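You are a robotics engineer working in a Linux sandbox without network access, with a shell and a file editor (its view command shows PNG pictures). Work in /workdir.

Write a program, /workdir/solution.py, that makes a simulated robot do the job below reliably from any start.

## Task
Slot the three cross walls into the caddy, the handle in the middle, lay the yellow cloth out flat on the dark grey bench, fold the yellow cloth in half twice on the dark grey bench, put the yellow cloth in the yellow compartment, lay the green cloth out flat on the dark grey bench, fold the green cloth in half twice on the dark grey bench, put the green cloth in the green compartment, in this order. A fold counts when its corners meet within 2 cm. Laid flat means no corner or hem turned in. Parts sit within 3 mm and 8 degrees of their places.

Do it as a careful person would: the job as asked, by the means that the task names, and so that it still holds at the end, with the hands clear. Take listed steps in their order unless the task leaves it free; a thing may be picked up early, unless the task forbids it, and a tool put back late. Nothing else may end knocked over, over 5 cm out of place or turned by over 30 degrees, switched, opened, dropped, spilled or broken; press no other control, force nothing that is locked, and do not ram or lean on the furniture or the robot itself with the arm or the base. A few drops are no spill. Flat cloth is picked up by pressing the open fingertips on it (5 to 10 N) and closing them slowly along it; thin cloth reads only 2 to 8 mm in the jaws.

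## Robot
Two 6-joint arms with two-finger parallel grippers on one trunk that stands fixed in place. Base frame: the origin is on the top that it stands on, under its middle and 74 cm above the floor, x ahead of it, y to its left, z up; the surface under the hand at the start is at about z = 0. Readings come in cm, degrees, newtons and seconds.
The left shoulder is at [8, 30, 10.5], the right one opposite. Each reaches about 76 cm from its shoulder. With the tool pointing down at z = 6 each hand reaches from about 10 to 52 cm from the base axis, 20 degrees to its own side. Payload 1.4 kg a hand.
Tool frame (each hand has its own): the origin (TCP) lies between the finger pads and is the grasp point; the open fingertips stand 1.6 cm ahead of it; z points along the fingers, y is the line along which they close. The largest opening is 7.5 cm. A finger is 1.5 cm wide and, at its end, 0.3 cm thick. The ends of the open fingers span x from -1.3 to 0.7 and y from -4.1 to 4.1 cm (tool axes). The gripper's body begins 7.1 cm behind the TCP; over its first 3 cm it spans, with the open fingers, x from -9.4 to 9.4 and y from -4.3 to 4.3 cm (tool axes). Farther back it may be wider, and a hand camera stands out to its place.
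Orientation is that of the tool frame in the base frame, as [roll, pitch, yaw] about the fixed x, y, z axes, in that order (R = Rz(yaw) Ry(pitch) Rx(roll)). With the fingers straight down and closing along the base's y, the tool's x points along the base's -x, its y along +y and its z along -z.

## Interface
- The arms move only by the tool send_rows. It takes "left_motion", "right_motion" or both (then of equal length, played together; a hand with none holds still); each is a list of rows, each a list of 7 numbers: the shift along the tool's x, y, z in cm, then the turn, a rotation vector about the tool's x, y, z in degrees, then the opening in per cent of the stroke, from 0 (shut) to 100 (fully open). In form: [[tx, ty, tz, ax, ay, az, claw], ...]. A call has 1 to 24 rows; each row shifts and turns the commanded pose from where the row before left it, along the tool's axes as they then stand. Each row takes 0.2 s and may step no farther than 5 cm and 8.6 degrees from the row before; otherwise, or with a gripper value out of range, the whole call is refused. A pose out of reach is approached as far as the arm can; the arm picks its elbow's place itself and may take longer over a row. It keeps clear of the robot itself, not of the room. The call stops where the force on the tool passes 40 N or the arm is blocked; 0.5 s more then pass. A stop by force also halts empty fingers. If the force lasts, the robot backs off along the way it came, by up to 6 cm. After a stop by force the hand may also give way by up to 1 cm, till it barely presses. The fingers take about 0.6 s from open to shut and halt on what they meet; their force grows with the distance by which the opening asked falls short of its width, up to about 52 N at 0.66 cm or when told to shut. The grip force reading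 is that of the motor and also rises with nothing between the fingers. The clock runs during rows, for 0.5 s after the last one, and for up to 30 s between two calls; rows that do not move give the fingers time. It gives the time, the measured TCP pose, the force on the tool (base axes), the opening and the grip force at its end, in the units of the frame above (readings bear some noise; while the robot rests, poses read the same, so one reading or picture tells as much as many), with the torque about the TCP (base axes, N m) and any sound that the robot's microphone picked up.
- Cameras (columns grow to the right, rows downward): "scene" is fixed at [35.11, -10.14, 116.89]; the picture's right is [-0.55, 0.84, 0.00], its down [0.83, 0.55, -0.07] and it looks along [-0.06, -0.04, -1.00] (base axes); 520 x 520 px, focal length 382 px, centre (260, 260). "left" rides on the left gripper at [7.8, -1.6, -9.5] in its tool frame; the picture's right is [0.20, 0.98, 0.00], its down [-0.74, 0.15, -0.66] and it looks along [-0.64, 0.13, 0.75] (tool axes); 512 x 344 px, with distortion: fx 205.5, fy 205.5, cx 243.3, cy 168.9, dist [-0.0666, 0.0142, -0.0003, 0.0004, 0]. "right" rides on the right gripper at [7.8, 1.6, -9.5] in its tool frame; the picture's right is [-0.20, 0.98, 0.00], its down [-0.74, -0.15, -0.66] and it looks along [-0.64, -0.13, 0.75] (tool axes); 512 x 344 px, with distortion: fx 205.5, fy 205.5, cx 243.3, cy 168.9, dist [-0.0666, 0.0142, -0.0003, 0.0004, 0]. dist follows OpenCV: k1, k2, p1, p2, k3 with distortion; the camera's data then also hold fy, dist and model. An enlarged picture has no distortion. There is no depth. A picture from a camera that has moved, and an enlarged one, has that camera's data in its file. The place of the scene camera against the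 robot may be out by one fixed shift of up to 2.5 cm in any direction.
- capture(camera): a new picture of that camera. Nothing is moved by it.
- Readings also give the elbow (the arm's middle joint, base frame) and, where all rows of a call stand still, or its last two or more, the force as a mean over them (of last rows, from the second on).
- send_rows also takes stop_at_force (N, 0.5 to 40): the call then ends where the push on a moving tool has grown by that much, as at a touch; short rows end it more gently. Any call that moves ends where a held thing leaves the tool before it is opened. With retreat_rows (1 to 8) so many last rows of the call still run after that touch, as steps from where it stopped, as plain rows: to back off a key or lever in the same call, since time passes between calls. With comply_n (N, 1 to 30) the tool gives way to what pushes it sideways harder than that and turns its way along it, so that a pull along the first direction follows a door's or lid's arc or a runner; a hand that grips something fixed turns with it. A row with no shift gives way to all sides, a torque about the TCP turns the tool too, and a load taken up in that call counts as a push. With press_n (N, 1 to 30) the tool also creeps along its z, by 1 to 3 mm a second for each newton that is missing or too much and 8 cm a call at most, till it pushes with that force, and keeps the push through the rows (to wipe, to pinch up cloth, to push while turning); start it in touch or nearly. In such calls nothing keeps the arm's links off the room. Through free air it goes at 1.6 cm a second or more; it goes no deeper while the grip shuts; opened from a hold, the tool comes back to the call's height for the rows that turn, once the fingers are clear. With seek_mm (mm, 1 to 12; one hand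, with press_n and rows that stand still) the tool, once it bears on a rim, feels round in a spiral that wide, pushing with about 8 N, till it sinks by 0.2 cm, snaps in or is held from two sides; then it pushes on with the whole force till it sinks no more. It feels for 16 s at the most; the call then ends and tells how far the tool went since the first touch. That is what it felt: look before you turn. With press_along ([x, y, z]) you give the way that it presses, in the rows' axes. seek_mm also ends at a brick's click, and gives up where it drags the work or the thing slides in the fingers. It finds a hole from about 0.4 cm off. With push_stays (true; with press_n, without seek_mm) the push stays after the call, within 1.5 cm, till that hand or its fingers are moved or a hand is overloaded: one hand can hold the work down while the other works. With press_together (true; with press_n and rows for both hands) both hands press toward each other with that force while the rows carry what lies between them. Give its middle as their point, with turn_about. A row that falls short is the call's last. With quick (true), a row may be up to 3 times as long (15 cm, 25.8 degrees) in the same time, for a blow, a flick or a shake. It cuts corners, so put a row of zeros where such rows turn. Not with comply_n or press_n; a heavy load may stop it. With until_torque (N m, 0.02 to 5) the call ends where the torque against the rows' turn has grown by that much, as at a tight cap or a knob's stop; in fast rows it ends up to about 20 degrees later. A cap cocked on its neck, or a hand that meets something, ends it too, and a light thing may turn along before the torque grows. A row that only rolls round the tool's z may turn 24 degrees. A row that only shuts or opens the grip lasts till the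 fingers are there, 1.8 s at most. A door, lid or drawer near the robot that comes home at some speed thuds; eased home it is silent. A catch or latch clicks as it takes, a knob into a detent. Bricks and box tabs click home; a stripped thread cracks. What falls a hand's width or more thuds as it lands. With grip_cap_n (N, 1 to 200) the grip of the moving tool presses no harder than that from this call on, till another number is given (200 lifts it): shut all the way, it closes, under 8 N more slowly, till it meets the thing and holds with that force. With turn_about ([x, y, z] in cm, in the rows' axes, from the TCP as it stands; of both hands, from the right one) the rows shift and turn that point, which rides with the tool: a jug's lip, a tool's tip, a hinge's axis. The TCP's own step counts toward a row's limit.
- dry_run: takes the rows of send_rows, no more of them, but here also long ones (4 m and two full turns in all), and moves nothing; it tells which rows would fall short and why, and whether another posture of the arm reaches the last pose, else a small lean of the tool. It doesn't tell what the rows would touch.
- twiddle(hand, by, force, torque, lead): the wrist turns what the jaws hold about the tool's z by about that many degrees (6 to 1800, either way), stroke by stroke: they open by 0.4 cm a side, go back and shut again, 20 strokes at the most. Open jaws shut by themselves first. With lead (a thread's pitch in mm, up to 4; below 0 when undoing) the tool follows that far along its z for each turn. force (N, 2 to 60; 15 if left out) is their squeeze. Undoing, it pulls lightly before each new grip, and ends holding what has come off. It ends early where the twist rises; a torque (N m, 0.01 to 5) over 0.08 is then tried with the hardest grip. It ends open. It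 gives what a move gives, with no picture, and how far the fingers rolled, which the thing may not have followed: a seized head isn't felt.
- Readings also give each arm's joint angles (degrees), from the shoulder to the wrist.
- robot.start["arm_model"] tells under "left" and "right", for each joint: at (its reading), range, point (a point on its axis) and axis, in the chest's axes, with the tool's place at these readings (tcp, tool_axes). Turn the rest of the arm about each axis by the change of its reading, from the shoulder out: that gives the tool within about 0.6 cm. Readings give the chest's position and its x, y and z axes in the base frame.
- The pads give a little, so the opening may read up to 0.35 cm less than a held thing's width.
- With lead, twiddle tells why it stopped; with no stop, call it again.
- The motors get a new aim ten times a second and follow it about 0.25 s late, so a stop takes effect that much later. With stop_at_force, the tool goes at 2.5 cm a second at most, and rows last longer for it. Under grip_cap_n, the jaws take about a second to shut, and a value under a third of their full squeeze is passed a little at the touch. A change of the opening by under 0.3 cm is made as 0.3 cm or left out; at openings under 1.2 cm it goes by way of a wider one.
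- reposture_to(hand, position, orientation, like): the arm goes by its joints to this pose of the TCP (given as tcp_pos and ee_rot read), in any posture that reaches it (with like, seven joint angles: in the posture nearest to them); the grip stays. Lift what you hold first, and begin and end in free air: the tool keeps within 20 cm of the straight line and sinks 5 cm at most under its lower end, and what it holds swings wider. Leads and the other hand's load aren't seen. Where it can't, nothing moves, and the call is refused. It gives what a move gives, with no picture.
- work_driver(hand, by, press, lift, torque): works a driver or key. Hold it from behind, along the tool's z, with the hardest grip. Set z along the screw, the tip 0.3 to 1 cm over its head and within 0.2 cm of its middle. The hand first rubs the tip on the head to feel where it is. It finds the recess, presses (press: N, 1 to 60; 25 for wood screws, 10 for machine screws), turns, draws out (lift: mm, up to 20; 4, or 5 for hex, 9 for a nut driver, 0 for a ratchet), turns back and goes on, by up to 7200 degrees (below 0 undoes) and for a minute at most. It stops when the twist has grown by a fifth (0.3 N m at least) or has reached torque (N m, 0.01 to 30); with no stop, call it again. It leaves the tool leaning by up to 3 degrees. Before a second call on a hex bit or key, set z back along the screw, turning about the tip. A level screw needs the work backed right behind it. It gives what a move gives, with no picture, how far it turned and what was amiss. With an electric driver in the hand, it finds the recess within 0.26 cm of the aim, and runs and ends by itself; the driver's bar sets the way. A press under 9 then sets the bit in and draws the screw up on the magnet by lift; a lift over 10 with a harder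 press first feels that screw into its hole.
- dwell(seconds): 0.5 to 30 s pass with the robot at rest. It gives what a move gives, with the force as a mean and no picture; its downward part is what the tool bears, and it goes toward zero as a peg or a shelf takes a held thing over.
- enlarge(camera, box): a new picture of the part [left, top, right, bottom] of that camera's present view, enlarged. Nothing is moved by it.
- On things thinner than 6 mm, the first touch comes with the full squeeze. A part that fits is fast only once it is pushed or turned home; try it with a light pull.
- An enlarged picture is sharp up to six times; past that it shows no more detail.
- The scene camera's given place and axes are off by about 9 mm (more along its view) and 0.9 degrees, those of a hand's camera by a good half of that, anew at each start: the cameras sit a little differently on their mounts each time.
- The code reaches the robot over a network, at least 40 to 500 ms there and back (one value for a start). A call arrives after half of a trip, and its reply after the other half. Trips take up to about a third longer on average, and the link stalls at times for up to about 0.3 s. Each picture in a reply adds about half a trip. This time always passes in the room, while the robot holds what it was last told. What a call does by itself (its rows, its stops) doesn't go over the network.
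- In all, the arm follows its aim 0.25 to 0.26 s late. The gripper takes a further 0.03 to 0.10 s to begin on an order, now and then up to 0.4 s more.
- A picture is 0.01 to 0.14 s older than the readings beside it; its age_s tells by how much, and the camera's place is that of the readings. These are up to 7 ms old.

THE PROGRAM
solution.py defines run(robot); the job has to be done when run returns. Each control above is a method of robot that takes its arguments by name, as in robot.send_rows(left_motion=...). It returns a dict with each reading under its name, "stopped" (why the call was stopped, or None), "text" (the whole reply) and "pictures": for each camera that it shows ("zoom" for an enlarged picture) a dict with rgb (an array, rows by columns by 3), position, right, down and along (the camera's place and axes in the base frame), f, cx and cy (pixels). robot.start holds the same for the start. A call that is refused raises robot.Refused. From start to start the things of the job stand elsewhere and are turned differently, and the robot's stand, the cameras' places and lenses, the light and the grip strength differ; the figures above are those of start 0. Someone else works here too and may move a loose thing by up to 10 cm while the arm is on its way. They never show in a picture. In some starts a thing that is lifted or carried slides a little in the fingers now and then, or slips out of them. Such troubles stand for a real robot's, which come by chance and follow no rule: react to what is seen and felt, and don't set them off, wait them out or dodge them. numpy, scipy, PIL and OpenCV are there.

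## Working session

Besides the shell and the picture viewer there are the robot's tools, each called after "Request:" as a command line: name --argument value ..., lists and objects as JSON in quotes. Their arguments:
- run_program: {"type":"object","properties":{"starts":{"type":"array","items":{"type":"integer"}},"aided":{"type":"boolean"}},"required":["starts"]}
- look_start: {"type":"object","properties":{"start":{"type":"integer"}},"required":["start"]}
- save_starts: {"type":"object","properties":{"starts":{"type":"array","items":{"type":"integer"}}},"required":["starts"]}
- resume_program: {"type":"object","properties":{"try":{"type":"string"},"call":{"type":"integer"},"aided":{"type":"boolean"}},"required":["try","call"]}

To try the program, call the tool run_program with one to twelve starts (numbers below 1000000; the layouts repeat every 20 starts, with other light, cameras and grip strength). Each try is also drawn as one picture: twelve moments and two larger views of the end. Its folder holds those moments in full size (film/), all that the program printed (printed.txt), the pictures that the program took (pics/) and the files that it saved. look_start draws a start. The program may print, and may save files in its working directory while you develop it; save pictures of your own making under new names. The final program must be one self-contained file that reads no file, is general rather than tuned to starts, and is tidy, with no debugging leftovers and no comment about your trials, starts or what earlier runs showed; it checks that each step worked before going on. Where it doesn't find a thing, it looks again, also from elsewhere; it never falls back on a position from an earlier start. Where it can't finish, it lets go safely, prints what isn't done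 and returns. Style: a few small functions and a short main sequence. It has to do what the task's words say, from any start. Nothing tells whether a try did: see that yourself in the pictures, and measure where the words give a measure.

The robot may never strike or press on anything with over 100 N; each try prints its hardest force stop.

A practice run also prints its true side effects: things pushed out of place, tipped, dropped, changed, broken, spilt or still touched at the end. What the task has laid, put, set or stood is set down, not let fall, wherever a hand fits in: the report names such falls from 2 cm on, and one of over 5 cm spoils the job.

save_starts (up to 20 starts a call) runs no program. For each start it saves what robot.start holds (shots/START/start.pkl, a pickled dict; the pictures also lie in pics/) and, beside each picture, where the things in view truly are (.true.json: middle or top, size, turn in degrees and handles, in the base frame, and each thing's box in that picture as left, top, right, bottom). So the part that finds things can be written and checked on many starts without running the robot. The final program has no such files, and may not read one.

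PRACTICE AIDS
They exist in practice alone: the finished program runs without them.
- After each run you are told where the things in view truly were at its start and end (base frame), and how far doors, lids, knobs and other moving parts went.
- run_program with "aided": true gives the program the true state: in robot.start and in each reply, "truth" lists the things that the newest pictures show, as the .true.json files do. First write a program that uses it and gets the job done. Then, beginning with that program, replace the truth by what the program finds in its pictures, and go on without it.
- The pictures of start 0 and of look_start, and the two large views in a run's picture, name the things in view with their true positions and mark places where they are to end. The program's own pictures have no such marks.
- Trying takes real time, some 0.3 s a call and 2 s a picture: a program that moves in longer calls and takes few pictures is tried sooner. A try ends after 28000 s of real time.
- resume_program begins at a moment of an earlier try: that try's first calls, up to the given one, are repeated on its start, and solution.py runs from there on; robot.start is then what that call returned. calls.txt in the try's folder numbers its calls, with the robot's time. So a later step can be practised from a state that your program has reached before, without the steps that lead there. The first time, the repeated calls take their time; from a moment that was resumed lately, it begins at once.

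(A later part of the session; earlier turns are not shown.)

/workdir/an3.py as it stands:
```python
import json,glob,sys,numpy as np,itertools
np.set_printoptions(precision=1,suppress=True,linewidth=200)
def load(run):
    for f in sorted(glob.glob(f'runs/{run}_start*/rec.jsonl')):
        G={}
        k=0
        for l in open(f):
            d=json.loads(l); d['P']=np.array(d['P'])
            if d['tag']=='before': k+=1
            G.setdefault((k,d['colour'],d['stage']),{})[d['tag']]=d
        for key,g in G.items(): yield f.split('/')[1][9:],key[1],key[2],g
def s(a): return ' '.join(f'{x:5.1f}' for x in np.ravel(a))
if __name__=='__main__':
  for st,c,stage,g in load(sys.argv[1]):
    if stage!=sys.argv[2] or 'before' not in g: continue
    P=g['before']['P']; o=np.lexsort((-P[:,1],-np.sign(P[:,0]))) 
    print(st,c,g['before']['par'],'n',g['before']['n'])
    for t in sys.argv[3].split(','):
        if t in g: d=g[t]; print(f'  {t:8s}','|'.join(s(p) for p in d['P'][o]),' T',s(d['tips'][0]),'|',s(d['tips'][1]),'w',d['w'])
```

```bash
cd /workdir && for s in 60 61 62 63 64 65; do echo "=== $s"; grep -E '^## (yellow|green)|^OK |RETRY|TROUBLE|SHIFT| spread | tug |^PAR (twice|in)|  (pinched|missed|done|laid) +w' runs/070_start$s/log.txt | cut -c1-110; done | head -330
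```

```text
=== 60
   SHIFT wall rest [ 28.1 -15.3  75. ] [ 28.3 -14.6  76. ] call 49
   SHIFT wall rest [ 28.3 -14.6  76. ] [  -9.4  -40.2 -121. ] call 111
## yellow call 111 t=186.4
## yellowflat call 123 t=217.3
   pinched  w [0.18 0.31] d [21.6 24.1 28.1 28.2 35.7 36.7] P [ 10.9 -15.7   0.1] [12.8 12.5  0.1] [-11.2  13.
   done     w [2.96 3.04] d [ 0.4  1.  27.7 27.9 28.2 28.3] P [  0.3 -14.6   0.2] [-0.2 13.6  0.2] [-0.6 13.7 
## yellowonce call 151 t=262.3
OK once False
 spread [ 31.8 -11.6   0. ] [ 33.6 -39.2   0. ] angle 4
 spread [41.8 -9.8  0. ] [ 42.6 -37.4   0. ] angle 2
   pinched  w [0.26 0.21] d [ 0.9  3.8 25.9 25.9 26.5 26.5] P [ -4.1 -12.9   1.7] [-4.7 13.   1.1] [-4.7 13.  
 spread [32.2 -8.8  0. ] [ 41.8 -25.6   0. ] angle 30
 spread [ 42.2 -13.6   0. ] [ 42.4 -33.2   0. ] angle 1
   pinched  w [0.18 0.18] d [ 7.3 23.1 23.7 27.6 27.7 29.7] P [-25.4  -9.    0.8] [-12.7  15.5   0.1] [-5.8 13
 spread [36.6 -6.2  0. ] [ 41.4 -32.8   0. ] angle 10
 spread [41.4 -9.6  0. ] [ 41.8 -36.6   0. ] angle 1
   pinched  w [0.18 0.26] d [16.  16.9 25.6 26.2 30.2 31.2] P [ -2.8 -13.8   0.8] [-3.3 12.4  0.5] [-20.2  12.
 spread [38.6 -8.   0. ] [ 43.6 -33.6   0. ] angle 11
   pinched  w [0.18 0.16] d [12.  15.1 24.4 26.1 27.9 29.2] P [-15.7 -12.8   0.2] [-17.7  13.2   0.2] [-5.7 13
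 spread [42.  -8.8  0. ] [ 45.8 -35.2   0. ] angle 8
   pinched  w [0.21 0.18] d [14.2 18.4 25.4 26.  28.2 32.3] P [  1.5 -12.2   0. ] [-3.  12.7  0. ] [-17.1  14.
 spread [39.8 -5.4  0. ] [ 46.6 -29.2   0. ] angle 16
 tug [39.78 -6.43  0.  ]
 tug [40.67 -5.34  0.  ]
   SHIFT cloth caddy [31.   5.5 90. ] [31.   6.3 91. ] call 467
 spread [41.6 -5.4  0. ] [ 47.8 -28.4   0. ] angle 15
 tug [42.09 -6.73  0.  ]
 tug [42.98 -5.43  0.  ]
TROUBLE the yellow cloth could not be laid flat Traceback (most recent call last):
## green call 512 t=791.2
## greenflat call 533 t=840.1
   pinched  w [0.18 0.18] d [24.1 24.3 28.1 28.2 36.7 37.5] P [ 11.5 -16.    0.1] [11.8 12.2  0.1] [-12.3  13.
   done     w [2.96 3.04] d [ 0.5  1.9 27.7 27.8 28.1 28.2] P [ -1.5 -15.3   0.1] [-1.3 12.8  0.2] [-1.6 12.4 
## greenonce call 562 t=887.1
OK once False
PAR twice {'lead': -0.2, 'depth': 4.3, 'inset': 4.4, 'beyond': 1.9, 'force': 8, 'gap': 0.7}
   pinched  w [2.96 0.42] d [ 1.6  2.4 24.6 25.4 26.2 26.8] P [-13.9  -8.2   0.1] [12.2 -7.3  1.2] [10.7 -7.8 
   done     w [2.96 2.99] d [0.9 1.4 2.2 2.5 2.6 3.1] P [-14.7  -8.2   0.1] [-15.5  -8.3   0.6] [-13.3  -8.3  
## greentwice call 622 t=979.2
OK twice True
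PAR in {'lead': -0.4, 'depth': 6.4, 'force': 12, 'side': 1.5, 'gap': 1.1}
   missed   w [2.96 0.52] d [0.9 2.1 2.7 2.8 2.8 3.8] P [-6.7 -6.1  0.1] [-7.4 -6.1  0.7] [-4.6 -6.4  0.3] [-7
RETRY put_in Lost('the fingers did not get all the layers')
   done     w [2.96 7.49] d [0.9 2.6 2.7 2.8 3.2 4.3] P [-8.5 -6.4  0.1] [-9.1 -6.4  0.8] [-6.  -6.9  0.3] [-8
TROUBLE the green cloth did not go into its compartment Traceback (most recent call last):
   SHIFT wall rest [  -9.4  -40.2 -121. ] [ 28.9 -14.6  77. ] call 725
=== 61
   SHIFT wall rest [ 20.5 -15.6  65. ] [ 20.8 -14.9  66. ] call 98
   SHIFT wall rest [ 20.8 -14.9  66. ] [ -10.7  -40.3 -121. ] call 131
## yellow call 131 t=224.8
## yellowflat call 143 t=257.4
   pinched  w [0.18 0.3 ] d [20.7 24.2 27.9 28.2 35.1 36.7] P [ 11.2 -15.2   0.1] [12.4 13.   0.1] [-11.8  13.
   done     w [3.   2.96] d [ 0.8  1.2 27.1 27.9 28.2 29. ] P [ -2.4 -15.9   0.2] [-0.3 12.2  0.2] [-0.4 13.  
## yellowonce call 169 t=304.9
OK once False
 spread [ 31.4 -12.2   0. ] [ 31.2 -39.4   0. ] angle -0
 spread [ 42.2 -10.    0. ] [ 40.8 -38.2   0. ] angle -3
   pinched  w [0.3  0.41] d [ 1.4  3.1 25.2 25.5 26.  26.4] P [ -5.  -13.5   2.9] [-4.3 11.9  1.3] [-4.3 12.7 
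 spread [26.8 -6.4  0. ] [ 40.4 -25.2   0. ] angle 36
 spread [ 42.  -10.8   0. ] [ 42. -34.   0.] angle 0
   pinched  w [0.22 0.18] d [ 1.8 12.5 23.3 25.  26.8 28.4] P [-16.9 -12.    0.7] [-4.7 11.8  0.8] [-4.4 13.5 
 spread [34.6 -5.2  0. ] [ 45.2 -28.8   0. ] angle 24
 spread [39.4 -7.2  0. ] [ 43.6 -33.6   0. ] angle 9
   pinched  w [0.18 0.15] d [17.8 23.2 26.1 26.5 32.9 33.6] P [ -1.1 -10.9   0.9] [-5.  14.9  0.1] [-22.8  14.
 spread [ 46.  -10.8   0. ] [ 41.8 -37.    0. ] angle -9
   pinched  w [0.18 0.22] d [17.4 19.  26.9 27.1 30.  34.9] P [-21.6 -13.1   1.7] [-16.3  13.1   0.2] [ 1.1 13
 spread [ 42.8 -10.2   0. ] [ 43.2 -36.8   0. ] angle 1
   pinched  w [0.22 0.22] d [19.8 19.9 26.6 27.5 31.3 35.7] P [ -2.2 -15.    1.1] [-1.7 11.6  0.1] [-21.1  15.
 spread [37.4 -6.   0. ] [ 41.6 -32.2   0. ] angle 9
 spread [41.  -9.4  0. ] [ 41.4 -36.    0. ] angle 1
   pinched  w [0.18 0.22] d [14.6 16.2 23.8 27.5 28.1 31.6] P [-19.3 -15.1   0.1] [-18.6  12.4   0.2] [-4.1 12
 spread [ 44.4 -12.6   0. ] [ 42.  -39.2   0. ] angle -5
   pinched  w [0.18 0.22] d [17.7 18.6 24.8 25.2 29.3 32.4] P [ -2.8 -16.1   0.1] [0.4 9.  0.1] [-16.8  13.1  
 spread [42.2 -6.6  0. ] [ 45.2 -33.2   0. ] angle 6
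   pinched  w [0.3  0.33] d [21.4 21.6 24.3 26.2 32.1 34.1] P [-20.6 -13.6   1.4] [-23.9  12.3   1.1] [-2.5 15
 spread [ 44.  -13.8   0. ] [ 40.8 -37.8   0. ] angle -8
   pinched  w [0.18 0.22] d [13.5 15.2 25.3 25.4 27.  31.1] P [ -4.7 -14.8   1.3] [-1.2 10.4  0.2] [-16.   14.
 spread [41.2 -8.   0. ] [ 41.4 -34.6   0. ] angle 0
   pinched  w [0.3 0.3] d [14.7 16.3 24.4 27.  28.5 31.3] P [-19.7 -12.6   0.1] [-17.8  14.3   1. ] [-3.1 13.9
TROUBLE the yellow cloth could not be laid flat Traceback (most recent call last):
## green call 721 t=1152.4
## greenflat call 741 t=1203.0
   pinched  w [0.18 0.22] d [21.4 24.4 27.9 28.1 35.5 36.7] P [ 13.2 -13.8   0.1] [10.4 13.9  0.1] [-11.   13.
   done     w [3.   2.96] d [ 0.1  1.  27.8 27.9 28.  28.1] P [ -0.7 -14.    0.2] [-2.6 13.9  0.2] [-2.6 13.8 
## greenonce call 765 t=1248.3
OK once False
PAR twice {'lead': 0.15, 'depth': 4.3, 'inset': 4.4, 'beyond': 1.9, 'force': 8, 'gap': 0.7}
   pinched  w [3.   0.33] d [ 0.8  0.9 26.  26.2 26.4 26.7] P [-12.7  -7.1   0.2] [13.5 -4.4  0.4] [13.  -3.9 
   done     w [3.   3.03] d [0.6 1.  1.2 1.3 1.9 1.9] P [-15.7  -6.1   0.1] [-16.3  -6.1   0.3] [-14.5  -6.6  
## greentwice call 826 t=1349.9
OK twice False
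PAR in {'lead': -0.4, 'depth': 6.4, 'force': 12, 'side': 0, 'gap': 1.1}
   missed   w [3.   0.41] d [0.4 1.  1.2 2.2 2.2 2.3] P [-5.8 -6.4  0.1] [-5.8 -6.6  0.4] [-3.7 -6.3  0.3] [-5
RETRY put_in Lost('the fingers did not get all the layers')
   done     w [3.   7.51] d [0.4 1.  1.3 3.4 3.7 4.1] P [-8.7 -6.4  0.2] [-8.4 -6.6  0.4] [-5.4 -8.1  0.1] [-8
TROUBLE the green cloth did not go into its compartment Traceback (most recent call last):
   SHIFT wall rest [ -10.7  -40.3 -121. ] [ 21.2 -15.9  63. ] call 912
=== 62
   SHIFT wall rest [ 31.1 -23.4  67. ] [ -9.6 -40.2 -91. ] call 139
## yellow call 139 t=228.2
## yellowflat call 151 t=259.8
   pinched  w [0.23 0.16] d [20.5 24.1 28.  28.1 35.1 36.5] P [  9.6 -16.1   0.1] [12.2 11.9  0.1] [-11.8  13.
   done     w [2.99 3.04] d [ 1.3  3.5 24.7 26.  28.  29.3] P [ -3.4 -16.    0.1] [-0.7 11.9  0.2] [-0.8 13.2 
## yellowonce call 177 t=305.2
OK once False
 spread [ 31.4 -12.2   0. ] [ 29.6 -40.6   0. ] angle -4
 spread [42.  -9.4  0. ] [ 41.8 -37.8   0. ] angle -0
   pinched  w [0.16 0.18] d [ 1.2  4.2 23.9 25.1 27.2 28.4] P [ -4.7 -15.1   0.2] [-4.1 12.1  0.4] [-4.  13.3 
 tug [44.79 -7.44  0.  ]
 tug [47.5 -6.3  0. ]
 spread [51.8 -4.8  0. ] [ 50. -31.   0.] angle -4
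 spread [ 44.2 -10.4   0. ] [ 45.2 -36.8   0. ] angle 2
   pinched  w [0.16 0.18] d [22.4 24.5 25.5 27.1 33.3 37. ] P [-24.2 -15.8   0.5] [-22.8  11.2   1.9] [-0.5 12
 spread [ 45.6 -12.6   0. ] [ 43.4 -39.2   0. ] angle -5
   pinched  w [0.18 0.18] d [18.8 21.9 25.3 26.9 31.  35. ] P [ -1.4 -15.9   0. ] [ 1.3 10.9  0.1] [-20.3  13.
 tug [43.19 -6.24  0.  ]
 spread [44.4 -5.4  0. ] [ 46.6 -30.    0. ] angle 5
 tug [44.19 -9.64  0.  ]
 tug [ 45.85 -33.49   0.  ]
 spread [46.8 -8.4  0. ] [ 48.8 -33.6   0. ] angle 5
 spread [ 44.4 -10.6   0. ] [ 45.  -35.2   0. ] angle 1
   pinched  w [0.18 0.18] d [22.7 22.8 23.9 27.2 31.9 36.3] P [-23.1 -16.7   0.5] [-23.5  10.5   1.9] [-0.8 11
 spread [ 18.4 -12.    0. ] [ 42.  -12.8   0. ] angle 88
TROUBLE the yellow cloth could not be laid flat Traceback (most recent call last):
## green call 488 t=803.0
## greenflat call 507 t=850.1
   pinched  w [0.23 0.14] d [21.1 24.1 28.  28.2 34.9 37.1] P [ 11.8 -15.5   0.1] [12.4 12.7  0.1] [-11.7  13.
   done     w [3.04 2.97] d [ 0.5  1.7 27.7 27.8 28.2 28.3] P [ -0.5 -15.    0.2] [-0.8 13.2  0.2] [-0.8 12.7 
## greenonce call 533 t=895.9
OK once True
PAR twice {'lead': -0.2, 'depth': 4.3, 'inset': 4.4, 'beyond': 1.9, 'force': 13, 'gap': 0.7}
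   pinched  w [3.04 0.35] d [ 0.3  1.8 25.7 25.8 26.2 26.4] P [-12.7  -8.1   0.3] [12.9 -6.   1.4] [12.8 -6.3 
   done     w [3.04 3.04] d [0.5 1.3 1.4 1.6 1.7 2. ] P [-13.2  -7.8   0.1] [-14.5  -8.    0.3] [-13.1  -7.9  
## greentwice call 611 t=1028.4
OK twice True
PAR in {'lead': 0, 'depth': 6.4, 'force': 18, 'side': 0, 'gap': 1.1}
   missed   w [3.04 0.39] d [0.6 1.3 1.3 1.6 1.7 2.3] P [-5.9 -7.2  0.4] [-7.  -7.5  1.1] [-5.9 -6.9  0.9] [-6
RETRY put_in Lost('the fingers did not get all the layers')
   done     w [3.04 7.5 ] d [0.6 1.2 1.4 1.5 1.9 2.2] P [-7.8 -7.2  0.1] [-8.9 -7.5  0.9] [-7.7 -7.5  0.6] [-8
TROUBLE the green cloth did not go into its compartment Traceback (most recent call last):
   SHIFT wall rest [ -9.6 -40.2 -91. ] [ 31.7 -23.5  66. ] call 690
=== 63
RETRY seat_wall Lost('the wall is not to be seen')
RETRY seat_wall Lost('the wall is not to be seen')
   SHIFT cloth caddy [31.   5.5 90. ] [30.4  5.7 88. ] call 183
   SHIFT wall rest [ 27.4 -16.2  72. ] [ 27.7 -15.5  71. ] call 196
   SHIFT wall rest [ 27.7 -15.5  71. ] [  -8.2  -39.7 -121. ] call 229
## yellow call 229 t=355.6
## yellowflat call 241 t=387.4
   pinched  w [0.17 0.19] d [24.  24.1 28.2 28.2 36.7 37.5] P [ 15.1 -13.9   0.1] [13.3 14.3  0.1] [-10.8  13.
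   done     w [3.02 2.99] d [ 1.   2.  27.2 28.1 28.2 29.1] P [  1.2 -13.8   0.1] [-1.6 14.2  0.1] [-3.4 15.  
## yellowonce call 264 t=427.9
OK once True
PAR twice {'lead': 0.15, 'depth': 4.3, 'inset': 4.4, 'beyond': 1.9, 'force': 13, 'gap': 0.7}
   missed   w [3.02 0.22] d [ 1.   2.9 24.4 25.4 25.4 26.4] P [-12.7  -7.5   0.1] [13.4 -4.   2.8] [12.6 -4.8 
RETRY twice
   pinched  w [3.02 1.18] d [ 1.1  4.2 24.6 25.2 25.7 26.4] P [-12.4  -7.8   0.1] [13.7 -6.3  3.6] [13.  -4.1 
   done     w [3.02 2.98] d [0.6 1.3 1.4 2.5 2.9 3.3] P [-13.9  -7.6   0.1] [-13.8  -8.2   0.1] [-12.5  -5.7  
## yellowtwice call 352 t=570.5
OK twice True
PAR in {'lead': 0, 'depth': 6.4, 'force': 12, 'side': 1.5, 'gap': 1.1}
   missed   w [3.02 0.6 ] d [0.6 1.5 1.8 2.6 2.9 3.4] P [-7.9 -5.7  0.1] [-8.1 -6.2  0.1] [-6.5 -3.9  1.9] [-6
RETRY put_in Lost('the fingers did not get all the layers')
   done     w [3.02 7.5 ] d [0.5 1.5 1.7 2.4 2.7 3.1] P [-10.1  -6.4   0.1] [-10.2  -7.    0.1] [-8.7 -4.7  1.
TROUBLE the yellow cloth did not go into its compartment Traceback (most recent call last):
 spread [ 31.4 -12.2   0. ] [ 44.4 -15.2   0. ] angle 77
 spread [ 42.6 -15.6   0. ] [ 43.6 -28.6   0. ] angle 4
   pinched  w [0.34 0.5 ] d [0.5 1.1 1.2 1.3 2.1 2.2] P [-12.8  -5.9   0.1] [-12.7  -6.4   0.1] [-10.9  -5.5  
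RETRY lay_flat Stopped('stopped in row 6 (left hand): the arm was blocked (hand on the other arm); the command
 spread [ 36.4 -19.6   0. ] [ 31.  -31.6   0. ] angle -24
 spread [ 37.  -30.4   0. ] [ 31.8 -18.6   0. ] angle -156
 spread [ 45. -17.   0.] [ 35.8 -30.6   0. ] angle -34
 spread [ 48.8 -20.6   0. ] [ 42.4 -32.2   0. ] angle -29
 spread [ 44.  -16.8   0. ] [ 43.6 -30.    0. ] angle -2
   SHIFT cloth caddy [30.4  5.7 88. ] [29.1  6.6 88. ] call 548
   pinched  w [0.29 0.36] d [ 4.5  4.7  7.5 10.  11.6 13. ] P [-7.   3.4  0.1] [2.9 1.8 0.1] [0.2 5.6 0.1] [-1
RETRY lay_flat Stopped('a pose was out of reach')
TROUBLE a pose was out of reach Traceback (most recent call last):
## green call 591 t=953.7
## greenflat call 611 t=1004.8
   pinched  w [0.18 0.18] d [20.8 24.4 28.1 28.1 35.3 36.7] P [ 14.5 -15.1   0.1] [11.8 12.9  0.1] [-9.  13.1 
   done     w [3.04 3.04] d [ 1.7  1.9 27.9 28.  28.  28. ] P [  1.1 -15.7   0.1] [-2.1 12.1  0.2] [-0.4 12.1 
## greenonce call 636 t=1047.2
OK once False
PAR twice {'lead': 0.15, 'depth': 4.3, 'inset': 4.4, 'beyond': 1.9, 'force': 13, 'gap': 0.7}
   pinched  w [3.04 0.29] d [ 1.3  1.7 24.9 25.  25.3 25.5] P [-12.4  -8.5   0.1] [12.4 -6.3  0.9] [12.9 -7.2 
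   done     w [3.04 3.  ] d [1.  1.1 1.4 1.6 1.9 2. ] P [-13.7  -8.6   0.2] [-14.1  -6.8   1. ] [-13.3  -8.   
## greentwice call 696 t=1146.2
OK twice True
PAR in {'lead': 0, 'depth': 6.4, 'force': 18, 'side': 1.5, 'gap': 1.1}
   pinched  w [3.04 0.86] d [1.2 1.3 1.3 1.5 2.1 2.2] P [-7.  -7.3  0.1] [-7.6 -5.4  1. ] [-6.4 -6.2  0.6] [-6
   laid     w [3.04 0.84] d [1.6 3.  3.1 4.1 5.2 6.9] P [-7.3 -8.7  0.6] [-6.9 -7.2  1.2] [-4.3 -8.7  0.7] [-9
   done     w [3.04 2.42] d [1.6 3.1 3.1 4.1 5.1 7. ] P [-7.3 -8.7  0.6] [-6.9 -7.2  1.3] [-4.3 -8.8  1.1] [-9
## greenin call 753 t=1248.7
   SHIFT wall rest [  -8.2  -39.7 -121. ] [ 27.4 -15.3  71. ] call 765
=== 64
   SHIFT wall rest [ 23.1 -24.  127. ] [ 24.1 -23.  127. ] call 57
RETRY take_wall Slipped('stopped in row 5 (right hand): the held thing left the tool; the commanded pose is no
   SHIFT wall rest [ 24.1 -23.  127. ] [-11.2 -41.  -90. ] call 133
## yellow call 133 t=277.6
## yellowflat call 145 t=313.3
   pinched  w [0.23 0.17] d [21.  24.2 26.2 28.2 34.  36.6] P [  9.8 -16.1   0.1] [12.6 11.9  0.1] [-11.6  13.
   done     w [2.97 3.04] d [ 1.4 11.  19.9 20.9 28.  29.3] P [ -3.6 -16.1   0.1] [-0.4 11.7  0.2] [-0.7 13.  
## yellowonce call 171 t=368.4
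OK once False
 spread [ 31.4 -14.    0. ] [ 28.8 -41.6   0. ] angle -5
 spread [41.4 -8.6  0. ] [ 42.  -37.4   0. ] angle 1
   pinched  w [0.26 0.23] d [ 1.   8.9 18.8 19.8 27.  28. ] P [ -4.6 -13.6   1.1] [-4.9 13.4  0.2] [-5.  14.4 
 spread [29.2 -7.6  0. ] [ 41.6 -22.6   0. ] angle 40
 spread [ 42. -14.   0.] [ 42.8 -33.    0. ] angle 2
   pinched  w [0.2 0.2] d [ 8.7 23.8 25.2 25.8 27.7 30.7] P [-26.1  -9.4   0.1] [-15.2  14.    0.1] [-6.7 14.3
 spread [34.8 -6.   0. ] [ 43.8 -31.6   0. ] angle 19
 spread [39.2 -9.4  0. ] [ 42.8 -36.    0. ] angle 8
   pinched  w [0.23 0.33] d [13.8 16.7 24.6 26.2 29.4 29.7] P [ -2.3 -12.1   1.5] [-5.5 12.2  0. ] [-19.3  12.
 spread [37.4 -7.   0. ] [ 42.8 -32.8   0. ] angle 12
   pinched  w [0.17 0.26] d [16.1 18.  25.  25.5 30.2 30.6] P [-18.8 -13.5   0.1] [-23.2  11.6   1.3] [-7.4 14
 spread [ 42.2 -11.8   0. ] [ 42.6 -38.    0. ] angle 1
   pinched  w [0.2  0.17] d [14.2 18.  25.3 26.2 28.9 31.7] P [ -1.3 -14.8   0.1] [-2.8 10.5  0. ] [-16.8  12.
 spread [38.  -5.6  0. ] [ 44.6 -31.    0. ] angle 15
 spread [38.4 -7.8  0. ] [ 44.6 -33.    0. ] angle 14
   pinched  w [0.23 0.2 ] d [19.7 24.  26.1 26.6 32.9 35.4] P [-23.9 -15.3   1.2] [-25.6  10.7   0.1] [-6.5 15
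 spread [ 44.8 -10.2   0. ] [ 44.6 -37.    0. ] angle -0
   pinched  w [0.2 0.2] d [15.4 17.3 25.1 26.7 29.4 31.8] P [ -0.2 -13.5   1.5] [-0.6 11.6  0.1] [-15.8  14.2 
 spread [36.2 -5.6  0. ] [ 43.4 -31.6   0. ] angle 15
 spread [37.8 -8.6  0. ] [ 43.2 -34.6   0. ] angle 12
   pinched  w [0.2  0.23] d [14.  16.4 25.4 26.7 30.  30.1] P [-17.7 -15.3   0.1] [-20.7  11.2   1.4] [-6.9 12
 spread [ 40.8 -10.4   0. ] [ 41.6 -37.2   0. ] angle 2
   pinched  w [0.23 0.23] d [14.4 17.5 25.3 26.6 29.8 30.9] P [ -2.8 -13.7   1.9] [-4.1 11.5  0.1] [-18.4  12.
TROUBLE the yellow cloth could not be laid flat Traceback (most recent call last):
## green call 684 t=1318.2
## greenflat call 704 t=1375.0
   pinched  w [0.23 0.17] d [24.3 24.3 28.2 28.2 36.8 37.6] P [ 12.8 -14.9   0.1] [12.8 13.3  0.1] [-11.5  13.
   done     w [2.97 3.  ] d [ 0.4  1.8 27.8 27.9 28.1 28.2] P [ -0.7 -15.2   0.2] [-0.1 12.9  0.2] [-0.4 12.6 
## greenonce call 730 t=1430.8
OK once True
PAR twice {'lead': 0.15, 'depth': 4.3, 'inset': 3.6, 'beyond': 1.9, 'force': 13, 'gap': 0.7}
   pinched  w [2.97 0.4 ] d [ 0.7  2.4 24.9 25.1 25.7 25.9] P [-13.1  -8.    0.1] [11.8 -7.   0.8] [12.  -6.9 
   done     w [2.97 2.97] d [0.8 1.5 1.9 2.3 2.5 2.6] P [-14.4  -7.5   0.1] [-15.9  -7.5   0.4] [-14.1  -7.6  
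## greentwice call 793 t=1553.1
OK twice True
PAR in {'lead': -0.4, 'depth': 6.4, 'force': 18, 'side': 1.5, 'gap': 1.1}
   missed   w [2.97 0.36] d [0.8 1.5 1.9 2.3 2.7 2.7] P [-6.6 -5.6  0.1] [-8.1 -5.6  0.3] [-6.3 -5.9  0.8] [-6
RETRY put_in Lost('the fingers did not get all the layers')
   done     w [2.97 7.49] d [0.5 1.5 1.8 2.4 2.6 2.8] P [-8.6 -6.2  0.1] [-10.1  -6.    0.3] [-8.3 -6.5  0.3] 
   missed   w [2.97 0.46] d [1.4 2.4 2.8 5.5 6.6 7.2] P [-4.9 -6.9  0.1] [-6.3 -7.1  0.3] [-3.1 -2.5  4.7] [-5
RETRY put_in Lost('the fingers did not get all the layers')
   done     w [2.97 7.49] d [1.7 2.5 3.  3.8 4.2 4.9] P [-6.9 -7.8  0.1] [-8.6 -7.9  0.4] [-5.5 -5.6  3.5] [-7
TROUBLE the green cloth did not go into its compartment Traceback (most recent call last):
   SHIFT wall rest [-11.2 -41.  -90. ] [ 25.3 -22.6 128. ] call 932
=== 65
   SHIFT wall rest [ 30.7 -18.9 127. ] [-10.2 -40.4 -90. ] call 120
## yellow call 120 t=208.8
## yellowflat call 132 t=240.9
   pinched  w [0.18 0.18] d [24.2 24.2 28.1 28.2 36.8 37.5] P [ 13.  -14.8   0.1] [12.4 13.5  0.1] [-11.8  13.
   done     w [3.   3.03] d [ 0.6  3.5 27.6 28.  28.2 28.6] P [ -1.  -15.7   0.1] [-0.5 12.5  0.2] [-0.6 11.9 
## yellowonce call 158 t=283.0
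OK once False
 spread [ 31.2 -13.4   0. ] [ 31.2 -40.6   0. ] angle 0
 spread [ 41.8 -10.2   0. ] [ 42.2 -37.6   0. ] angle 1
   pinched  w [0.93 0.18] d [ 0.5  0.9 26.7 27.  27.3 27.6] P [ -4.8 -14.4   0.5] [-3.6 12.6  0.3] [-3.9 12.3 
 tug [ 17.85 -10.2    0.  ]
 tug [ 43.9 -35.3   0. ]
 spread [46.  -9.6  0. ] [ 45.6 -36.6   0. ] angle -1
   pinched  w [0.18 0.18] d [24.1 24.4 25.6 27.1 35.7 36. ] P [-23.4 -13.2   0.4] [-23.3  13.9   0.5] [ 0.8 13
 tug [20.42 -9.83  0.  ]
 tug [ 41.98 -38.77   0.  ]
 spread [ 48.2 -14.    0. ] [ 43.6 -40.4   0. ] angle -10
   missed   w [0.   0.18] d [23.4 26.2 27.3 27.6 36.1 37.6] P [ -0.9 -16.9   0.1] [7.1 9.5 0.1] [-19.8  13.9  
RETRY lay_flat Lost('the fingers did not get all the layers')
 tug [ 43.38 -40.37   0.  ]
 tug [ 23.42 -11.03   0.  ]
 spread [ 49.4 -14.    0. ] [ 44.2 -40.4   0. ] angle -11
 tug [ 42.38 -38.96   0.  ]
 tug [ 20.72 -10.73   0.  ]
 spread [ 47. -13.   0.] [ 43.  -39.4   0. ] angle -9
   SHIFT cloth caddy [26.   5.5 90. ] [25.   6.2 91. ] call 412
   missed   w [0.   0.18] d [23.2 26.1 27.7 27.9 36.2 37.8] P [ -1.9 -16.6   0.2] [6.6 9.9 0.1] [-20.7  14.4  
RETRY lay_flat Lost('the fingers did not get all the layers')
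TROUBLE the yellow cloth could not be laid flat Traceback (most recent call last):
## green call 442 t=755.7
## greenflat call 462 t=806.7
   pinched  w [0.22 0.18] d [20.1 24.2 27.9 28.2 34.6 36.7] P [ 12.  -16.1   0.1] [13.1 12.1  0.1] [-11.   12.
   done     w [3.03 3.  ] d [ 1.1  2.3 26.3 27.3 28.1 29.1] P [ -1.5 -16.3   0.1] [ 0.2 11.8  0.1] [-0.1 12.8 
## greenonce call 488 t=854.8
OK once True
PAR twice {'lead': -0.2, 'depth': 4.3, 'inset': 4.4, 'beyond': 1.9, 'force': 13, 'gap': 0.7}
   missed   w [3.03 0.22] d [ 1.4  2.8 23.3 23.7 24.3 24.8] P [-12.8  -6.6   0.1] [11.2 -4.8  4. ] [12.  -6.1 
RETRY twice
   missed   w [3.03 0.22] d [ 1.5  2.3 24.9 24.9 26.  26.1] P [-13.3  -6.8   0.1] [12.5 -4.5  3.3] [12.7 -5.4 
RETRY twice
   missed   w [3.03 0.22] d [ 1.1  4.1 22.9 23.8 25.4 26.3] P [-13.1  -7.3   0.1] [10.2 -3.9  3.9] [13.1 -5.4 
RETRY twice
   missed   w [3.03 0.26] d [ 0.3  3.6 22.2 22.2 24.1 24.2] P [-11.4  -8.2   0.2] [10.3 -5.4  3.6] [12.5 -5.1 
RETRY twice
TROUBLE the fingers did not get all the layers Traceback (most recent call last):
   SHIFT wall rest [-10.2 -40.4 -90. ] [ 31.2 -18.1 127. ] call 643
```

```bash
cd /workdir && cat an8.py pics.py && python3 an8.py 070 once pinched,hung,done
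```

```text
from an3 import *
run=sys.argv[1]; stage=sys.argv[2]; tags=sys.argv[3].split(','); keys=sys.argv[4].split(',') if len(sys.argv)>4 else []
for st,c,sg,g in load(run):
    if sg!=stage or 'before' not in g: continue
    par=g['before']['par']; line=f"{st:>2s}{c[0]} "+' '.join(f'{par[k]}' for k in keys if k in par)
    for t in tags:
        if t not in g: continue
        P=g[t]['P']; line+=f" |{t[:3]}"+(f" w{g[t]['w'][0]:.2f} {g[t]['w'][1]:.2f}" if t=='pinched' else '')
        line+=''.join(f" {P[i,0]-P[j,0]:4.1f},{P[i,1]-P[j,1]:4.1f}" for i,j in ((3,0),(2,1)))
        if t in('hung',): line+=' z'+' '.join(f'{z:.1f}' for z in P[:,2])
        if t in ('done','opened','swept','ironed','down') and stage=='twice': line+=f" >{P[1,0]-P[0,0]:4.1f},{P[1,1]-P[0,1]:4.1f}"
    print(line)
# pics.py RUN stage tag offset(s) : montage of kept pictures at record n+offset
from an3 import *
import cv2,os
run,stage,tag=sys.argv[1:4]; pat=sys.argv[4]; cols=int(sys.argv[5]); sc=float(sys.argv[6]); only=sys.argv[7].split(',') if len(sys.argv)>7 else None
ims=[]
for st,c,sg,g in load(run):
    if sg!=stage or tag not in g or (only and st+c[0] not in only): continue
    for p in pat.split(','):
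        fs=[f for f in sorted(glob.glob(f'runs/{run}_start{st}/k*{p}.jpg')) if int(os.path.basename(f)[1:4])<=g[tag]['n']]
        im=cv2.resize(cv2.imread(fs[-1]),None,fx=sc,fy=sc,interpolation=cv2.INTER_AREA); cv2.putText(im,st+c[0],(3,14),0,.5,(255,0,255),1); ims.append(im)
h,w=max(i.shape[0] for i in ims),max(i.shape[1] for i in ims)
M=np.zeros(((len(ims)+cols-1)//cols*h,cols*w,3),np.uint8)
for k,i in enumerate(ims): M[k//cols*h:k//cols*h+i.shape[0],k%cols*w:k%cols*w+i.shape[1]]=i
cv2.imwrite('v/m.png',M)
60y  |pin w0.18 0.31 -21.6, 1.3 -24.1, 1.2 |hun -0.9, 1.2 -0.8, 0.5 z3.3 2.1 1.7 3.1 |don -0.9, 0.5 -0.4, 0.1
60g  |pin w0.18 0.18 -24.3, 0.9 -24.1, 0.8 |hun -3.7, 1.2 -2.6,-0.2 z2.9 0.1 0.1 3.3 |don -1.9,-0.0 -0.2,-0.4
61y  |pin w0.18 0.30 -20.7, 0.8 -24.2, 0.4 |hun -0.2, 1.6 -1.4, 0.5 z4.4 0.3 0.1 3.9 |don  0.7, 1.0 -0.1, 0.8
61g  |pin w0.18 0.22 -24.4,-0.5 -21.4,-0.1 |hun -1.3,-0.8 -2.7,-0.0 z2.7 5.1 2.5 3.0 |don -1.0,-0.3  0.0,-0.1
62y  |pin w0.23 0.16 -20.5, 1.5 -24.1, 1.5 |hun -4.3, 2.5  0.1, 1.6 z5.7 3.3 3.1 4.2 |don -0.9, 3.4 -0.2, 1.3
62g  |pin w0.23 0.14 -21.1, 0.9 -24.1, 0.6 |hun  0.3, 2.5 -2.1,-0.2 z3.4 1.8 1.4 3.4 |don -1.7,-0.0 -0.0,-0.5
63y  |pin w0.17 0.19 -24.0,-1.0 -24.1,-1.0 |hun -0.6, 1.1 -0.4,-0.6 z3.1 3.6 2.8 2.7 |don -0.1, 1.0 -1.8, 0.7
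63g  |pin w0.18 0.18 -24.4, 0.0 -20.8, 0.2 |hun -1.0,-0.3 -3.4, 1.4 z2.7 4.2 2.0 3.1 |don -1.9,-0.1  1.7, 0.0
64y  |pin w0.23 0.17 -20.7, 3.4 -24.2, 1.6 |hun -3.5, 4.1  0.0, 1.6 z5.6 1.0 0.5 3.2 |don -5.0, 9.8 -0.4, 1.3
64g  |pin w0.23 0.17 -24.3, 0.5 -24.3, 0.5 |hun -0.2, 0.1 -1.3,-0.1 z2.3 2.4 2.1 3.0 |don -1.8, 0.0 -0.3,-0.3
65y  |pin w0.18 0.18 -24.2, 0.0 -24.2,-0.1 |hun -2.9, 0.7 -0.3,-0.2 z2.5 1.6 1.1 2.9 |don -3.5,-0.1 -0.1,-0.6
65g  |pin w0.22 0.18 -20.1, 0.8 -24.2, 0.4 |hun  0.2, 2.4  0.0, 0.6 z5.4 3.1 2.8 2.9 |don  1.5, 1.8 -0.4, 1.0
66y  |pin w0.17 0.38 -22.7, 1.4 -24.1, 0.8 |hun -0.6, 1.4 -1.4, 0.9 z4.1 2.8 2.5 3.4 |don  0.1, 1.0 -0.1, 0.8
66g  |pin w0.17 0.20 -22.0, 1.1 -24.3, 1.0 |hun -1.9, 1.4 -1.2, 1.0 z4.8 4.0 3.6 5.1 |don -4.7, 1.2 -0.2, 0.2
67y  |pin w0.19 0.20 -21.3, 0.6 -24.1, 0.4 |hun -2.0, 1.7 -0.3, 1.7 z7.1 2.2 1.7 3.4 |don  2.9, 1.4 -0.1, 1.5
67g  |pin w0.22 0.19 -23.6, 1.1 -24.1, 1.2 |hun -1.3, 2.1  0.0, 1.4 z4.6 1.9 1.7 1.2 |don  3.2, 2.5 -0.2, 1.5
68y  |pin w0.22 0.22 -20.6, 1.9 -24.3, 1.7 |hun -3.7, 2.3  0.2, 1.0 z4.8 3.5 3.1 4.0 |don  0.2, 2.3 -5.3, 1.0
68g  |pin w0.18 0.13 -24.1, 0.3 -24.3, 0.1 |hun -3.4, 0.9 -0.2,-0.1 z2.7 2.7 2.1 4.5 |don -5.0, 1.2 -2.5, 1.1
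69y  |pin w0.22 0.22 -24.1, 0.4 -23.9, 0.3 |hun -0.3, 0.9 -0.5,-0.2 z3.1 2.5 2.1 3.0 |don -0.4, 0.8 -0.4, 0.4
69g  |pin w0.19 0.32 -20.1, 0.9 -24.1, 0.8 |hun  0.0, 1.4 -1.5, 0.9 z4.6 1.1 0.7 3.7 |don  1.0, 1.2 -0.3, 1.1
72y  |pin w0.18 0.18 -24.0, 0.2 -24.0, 0.1 |hun -0.6, 0.7 -1.4, 0.1 z3.0 1.5 1.2 2.9 |don  0.2, 0.9 -0.6, 0.5
72g  |pin w0.22 0.18  0.5,28.2  0.4,28.3 |hun  0.9,27.0 -0.9,26.8 z3.4 3.8 0.5 0.3 |don -4.4,27.9 -2.4,27.9
73y  |pin w0.19 0.13 -22.0, 0.4 -24.1,-0.0 |hun -2.7, 1.3 -0.6,-0.3 z3.3 3.6 2.9 3.3 |don -3.1,-0.2 -0.5,-0.5
```

```bash
cd /workdir && python3 pics.py 070 once hung pil,pir,hul 3 0.9 60y,62y,64y,65y,67y
```

```text
(no output)
```

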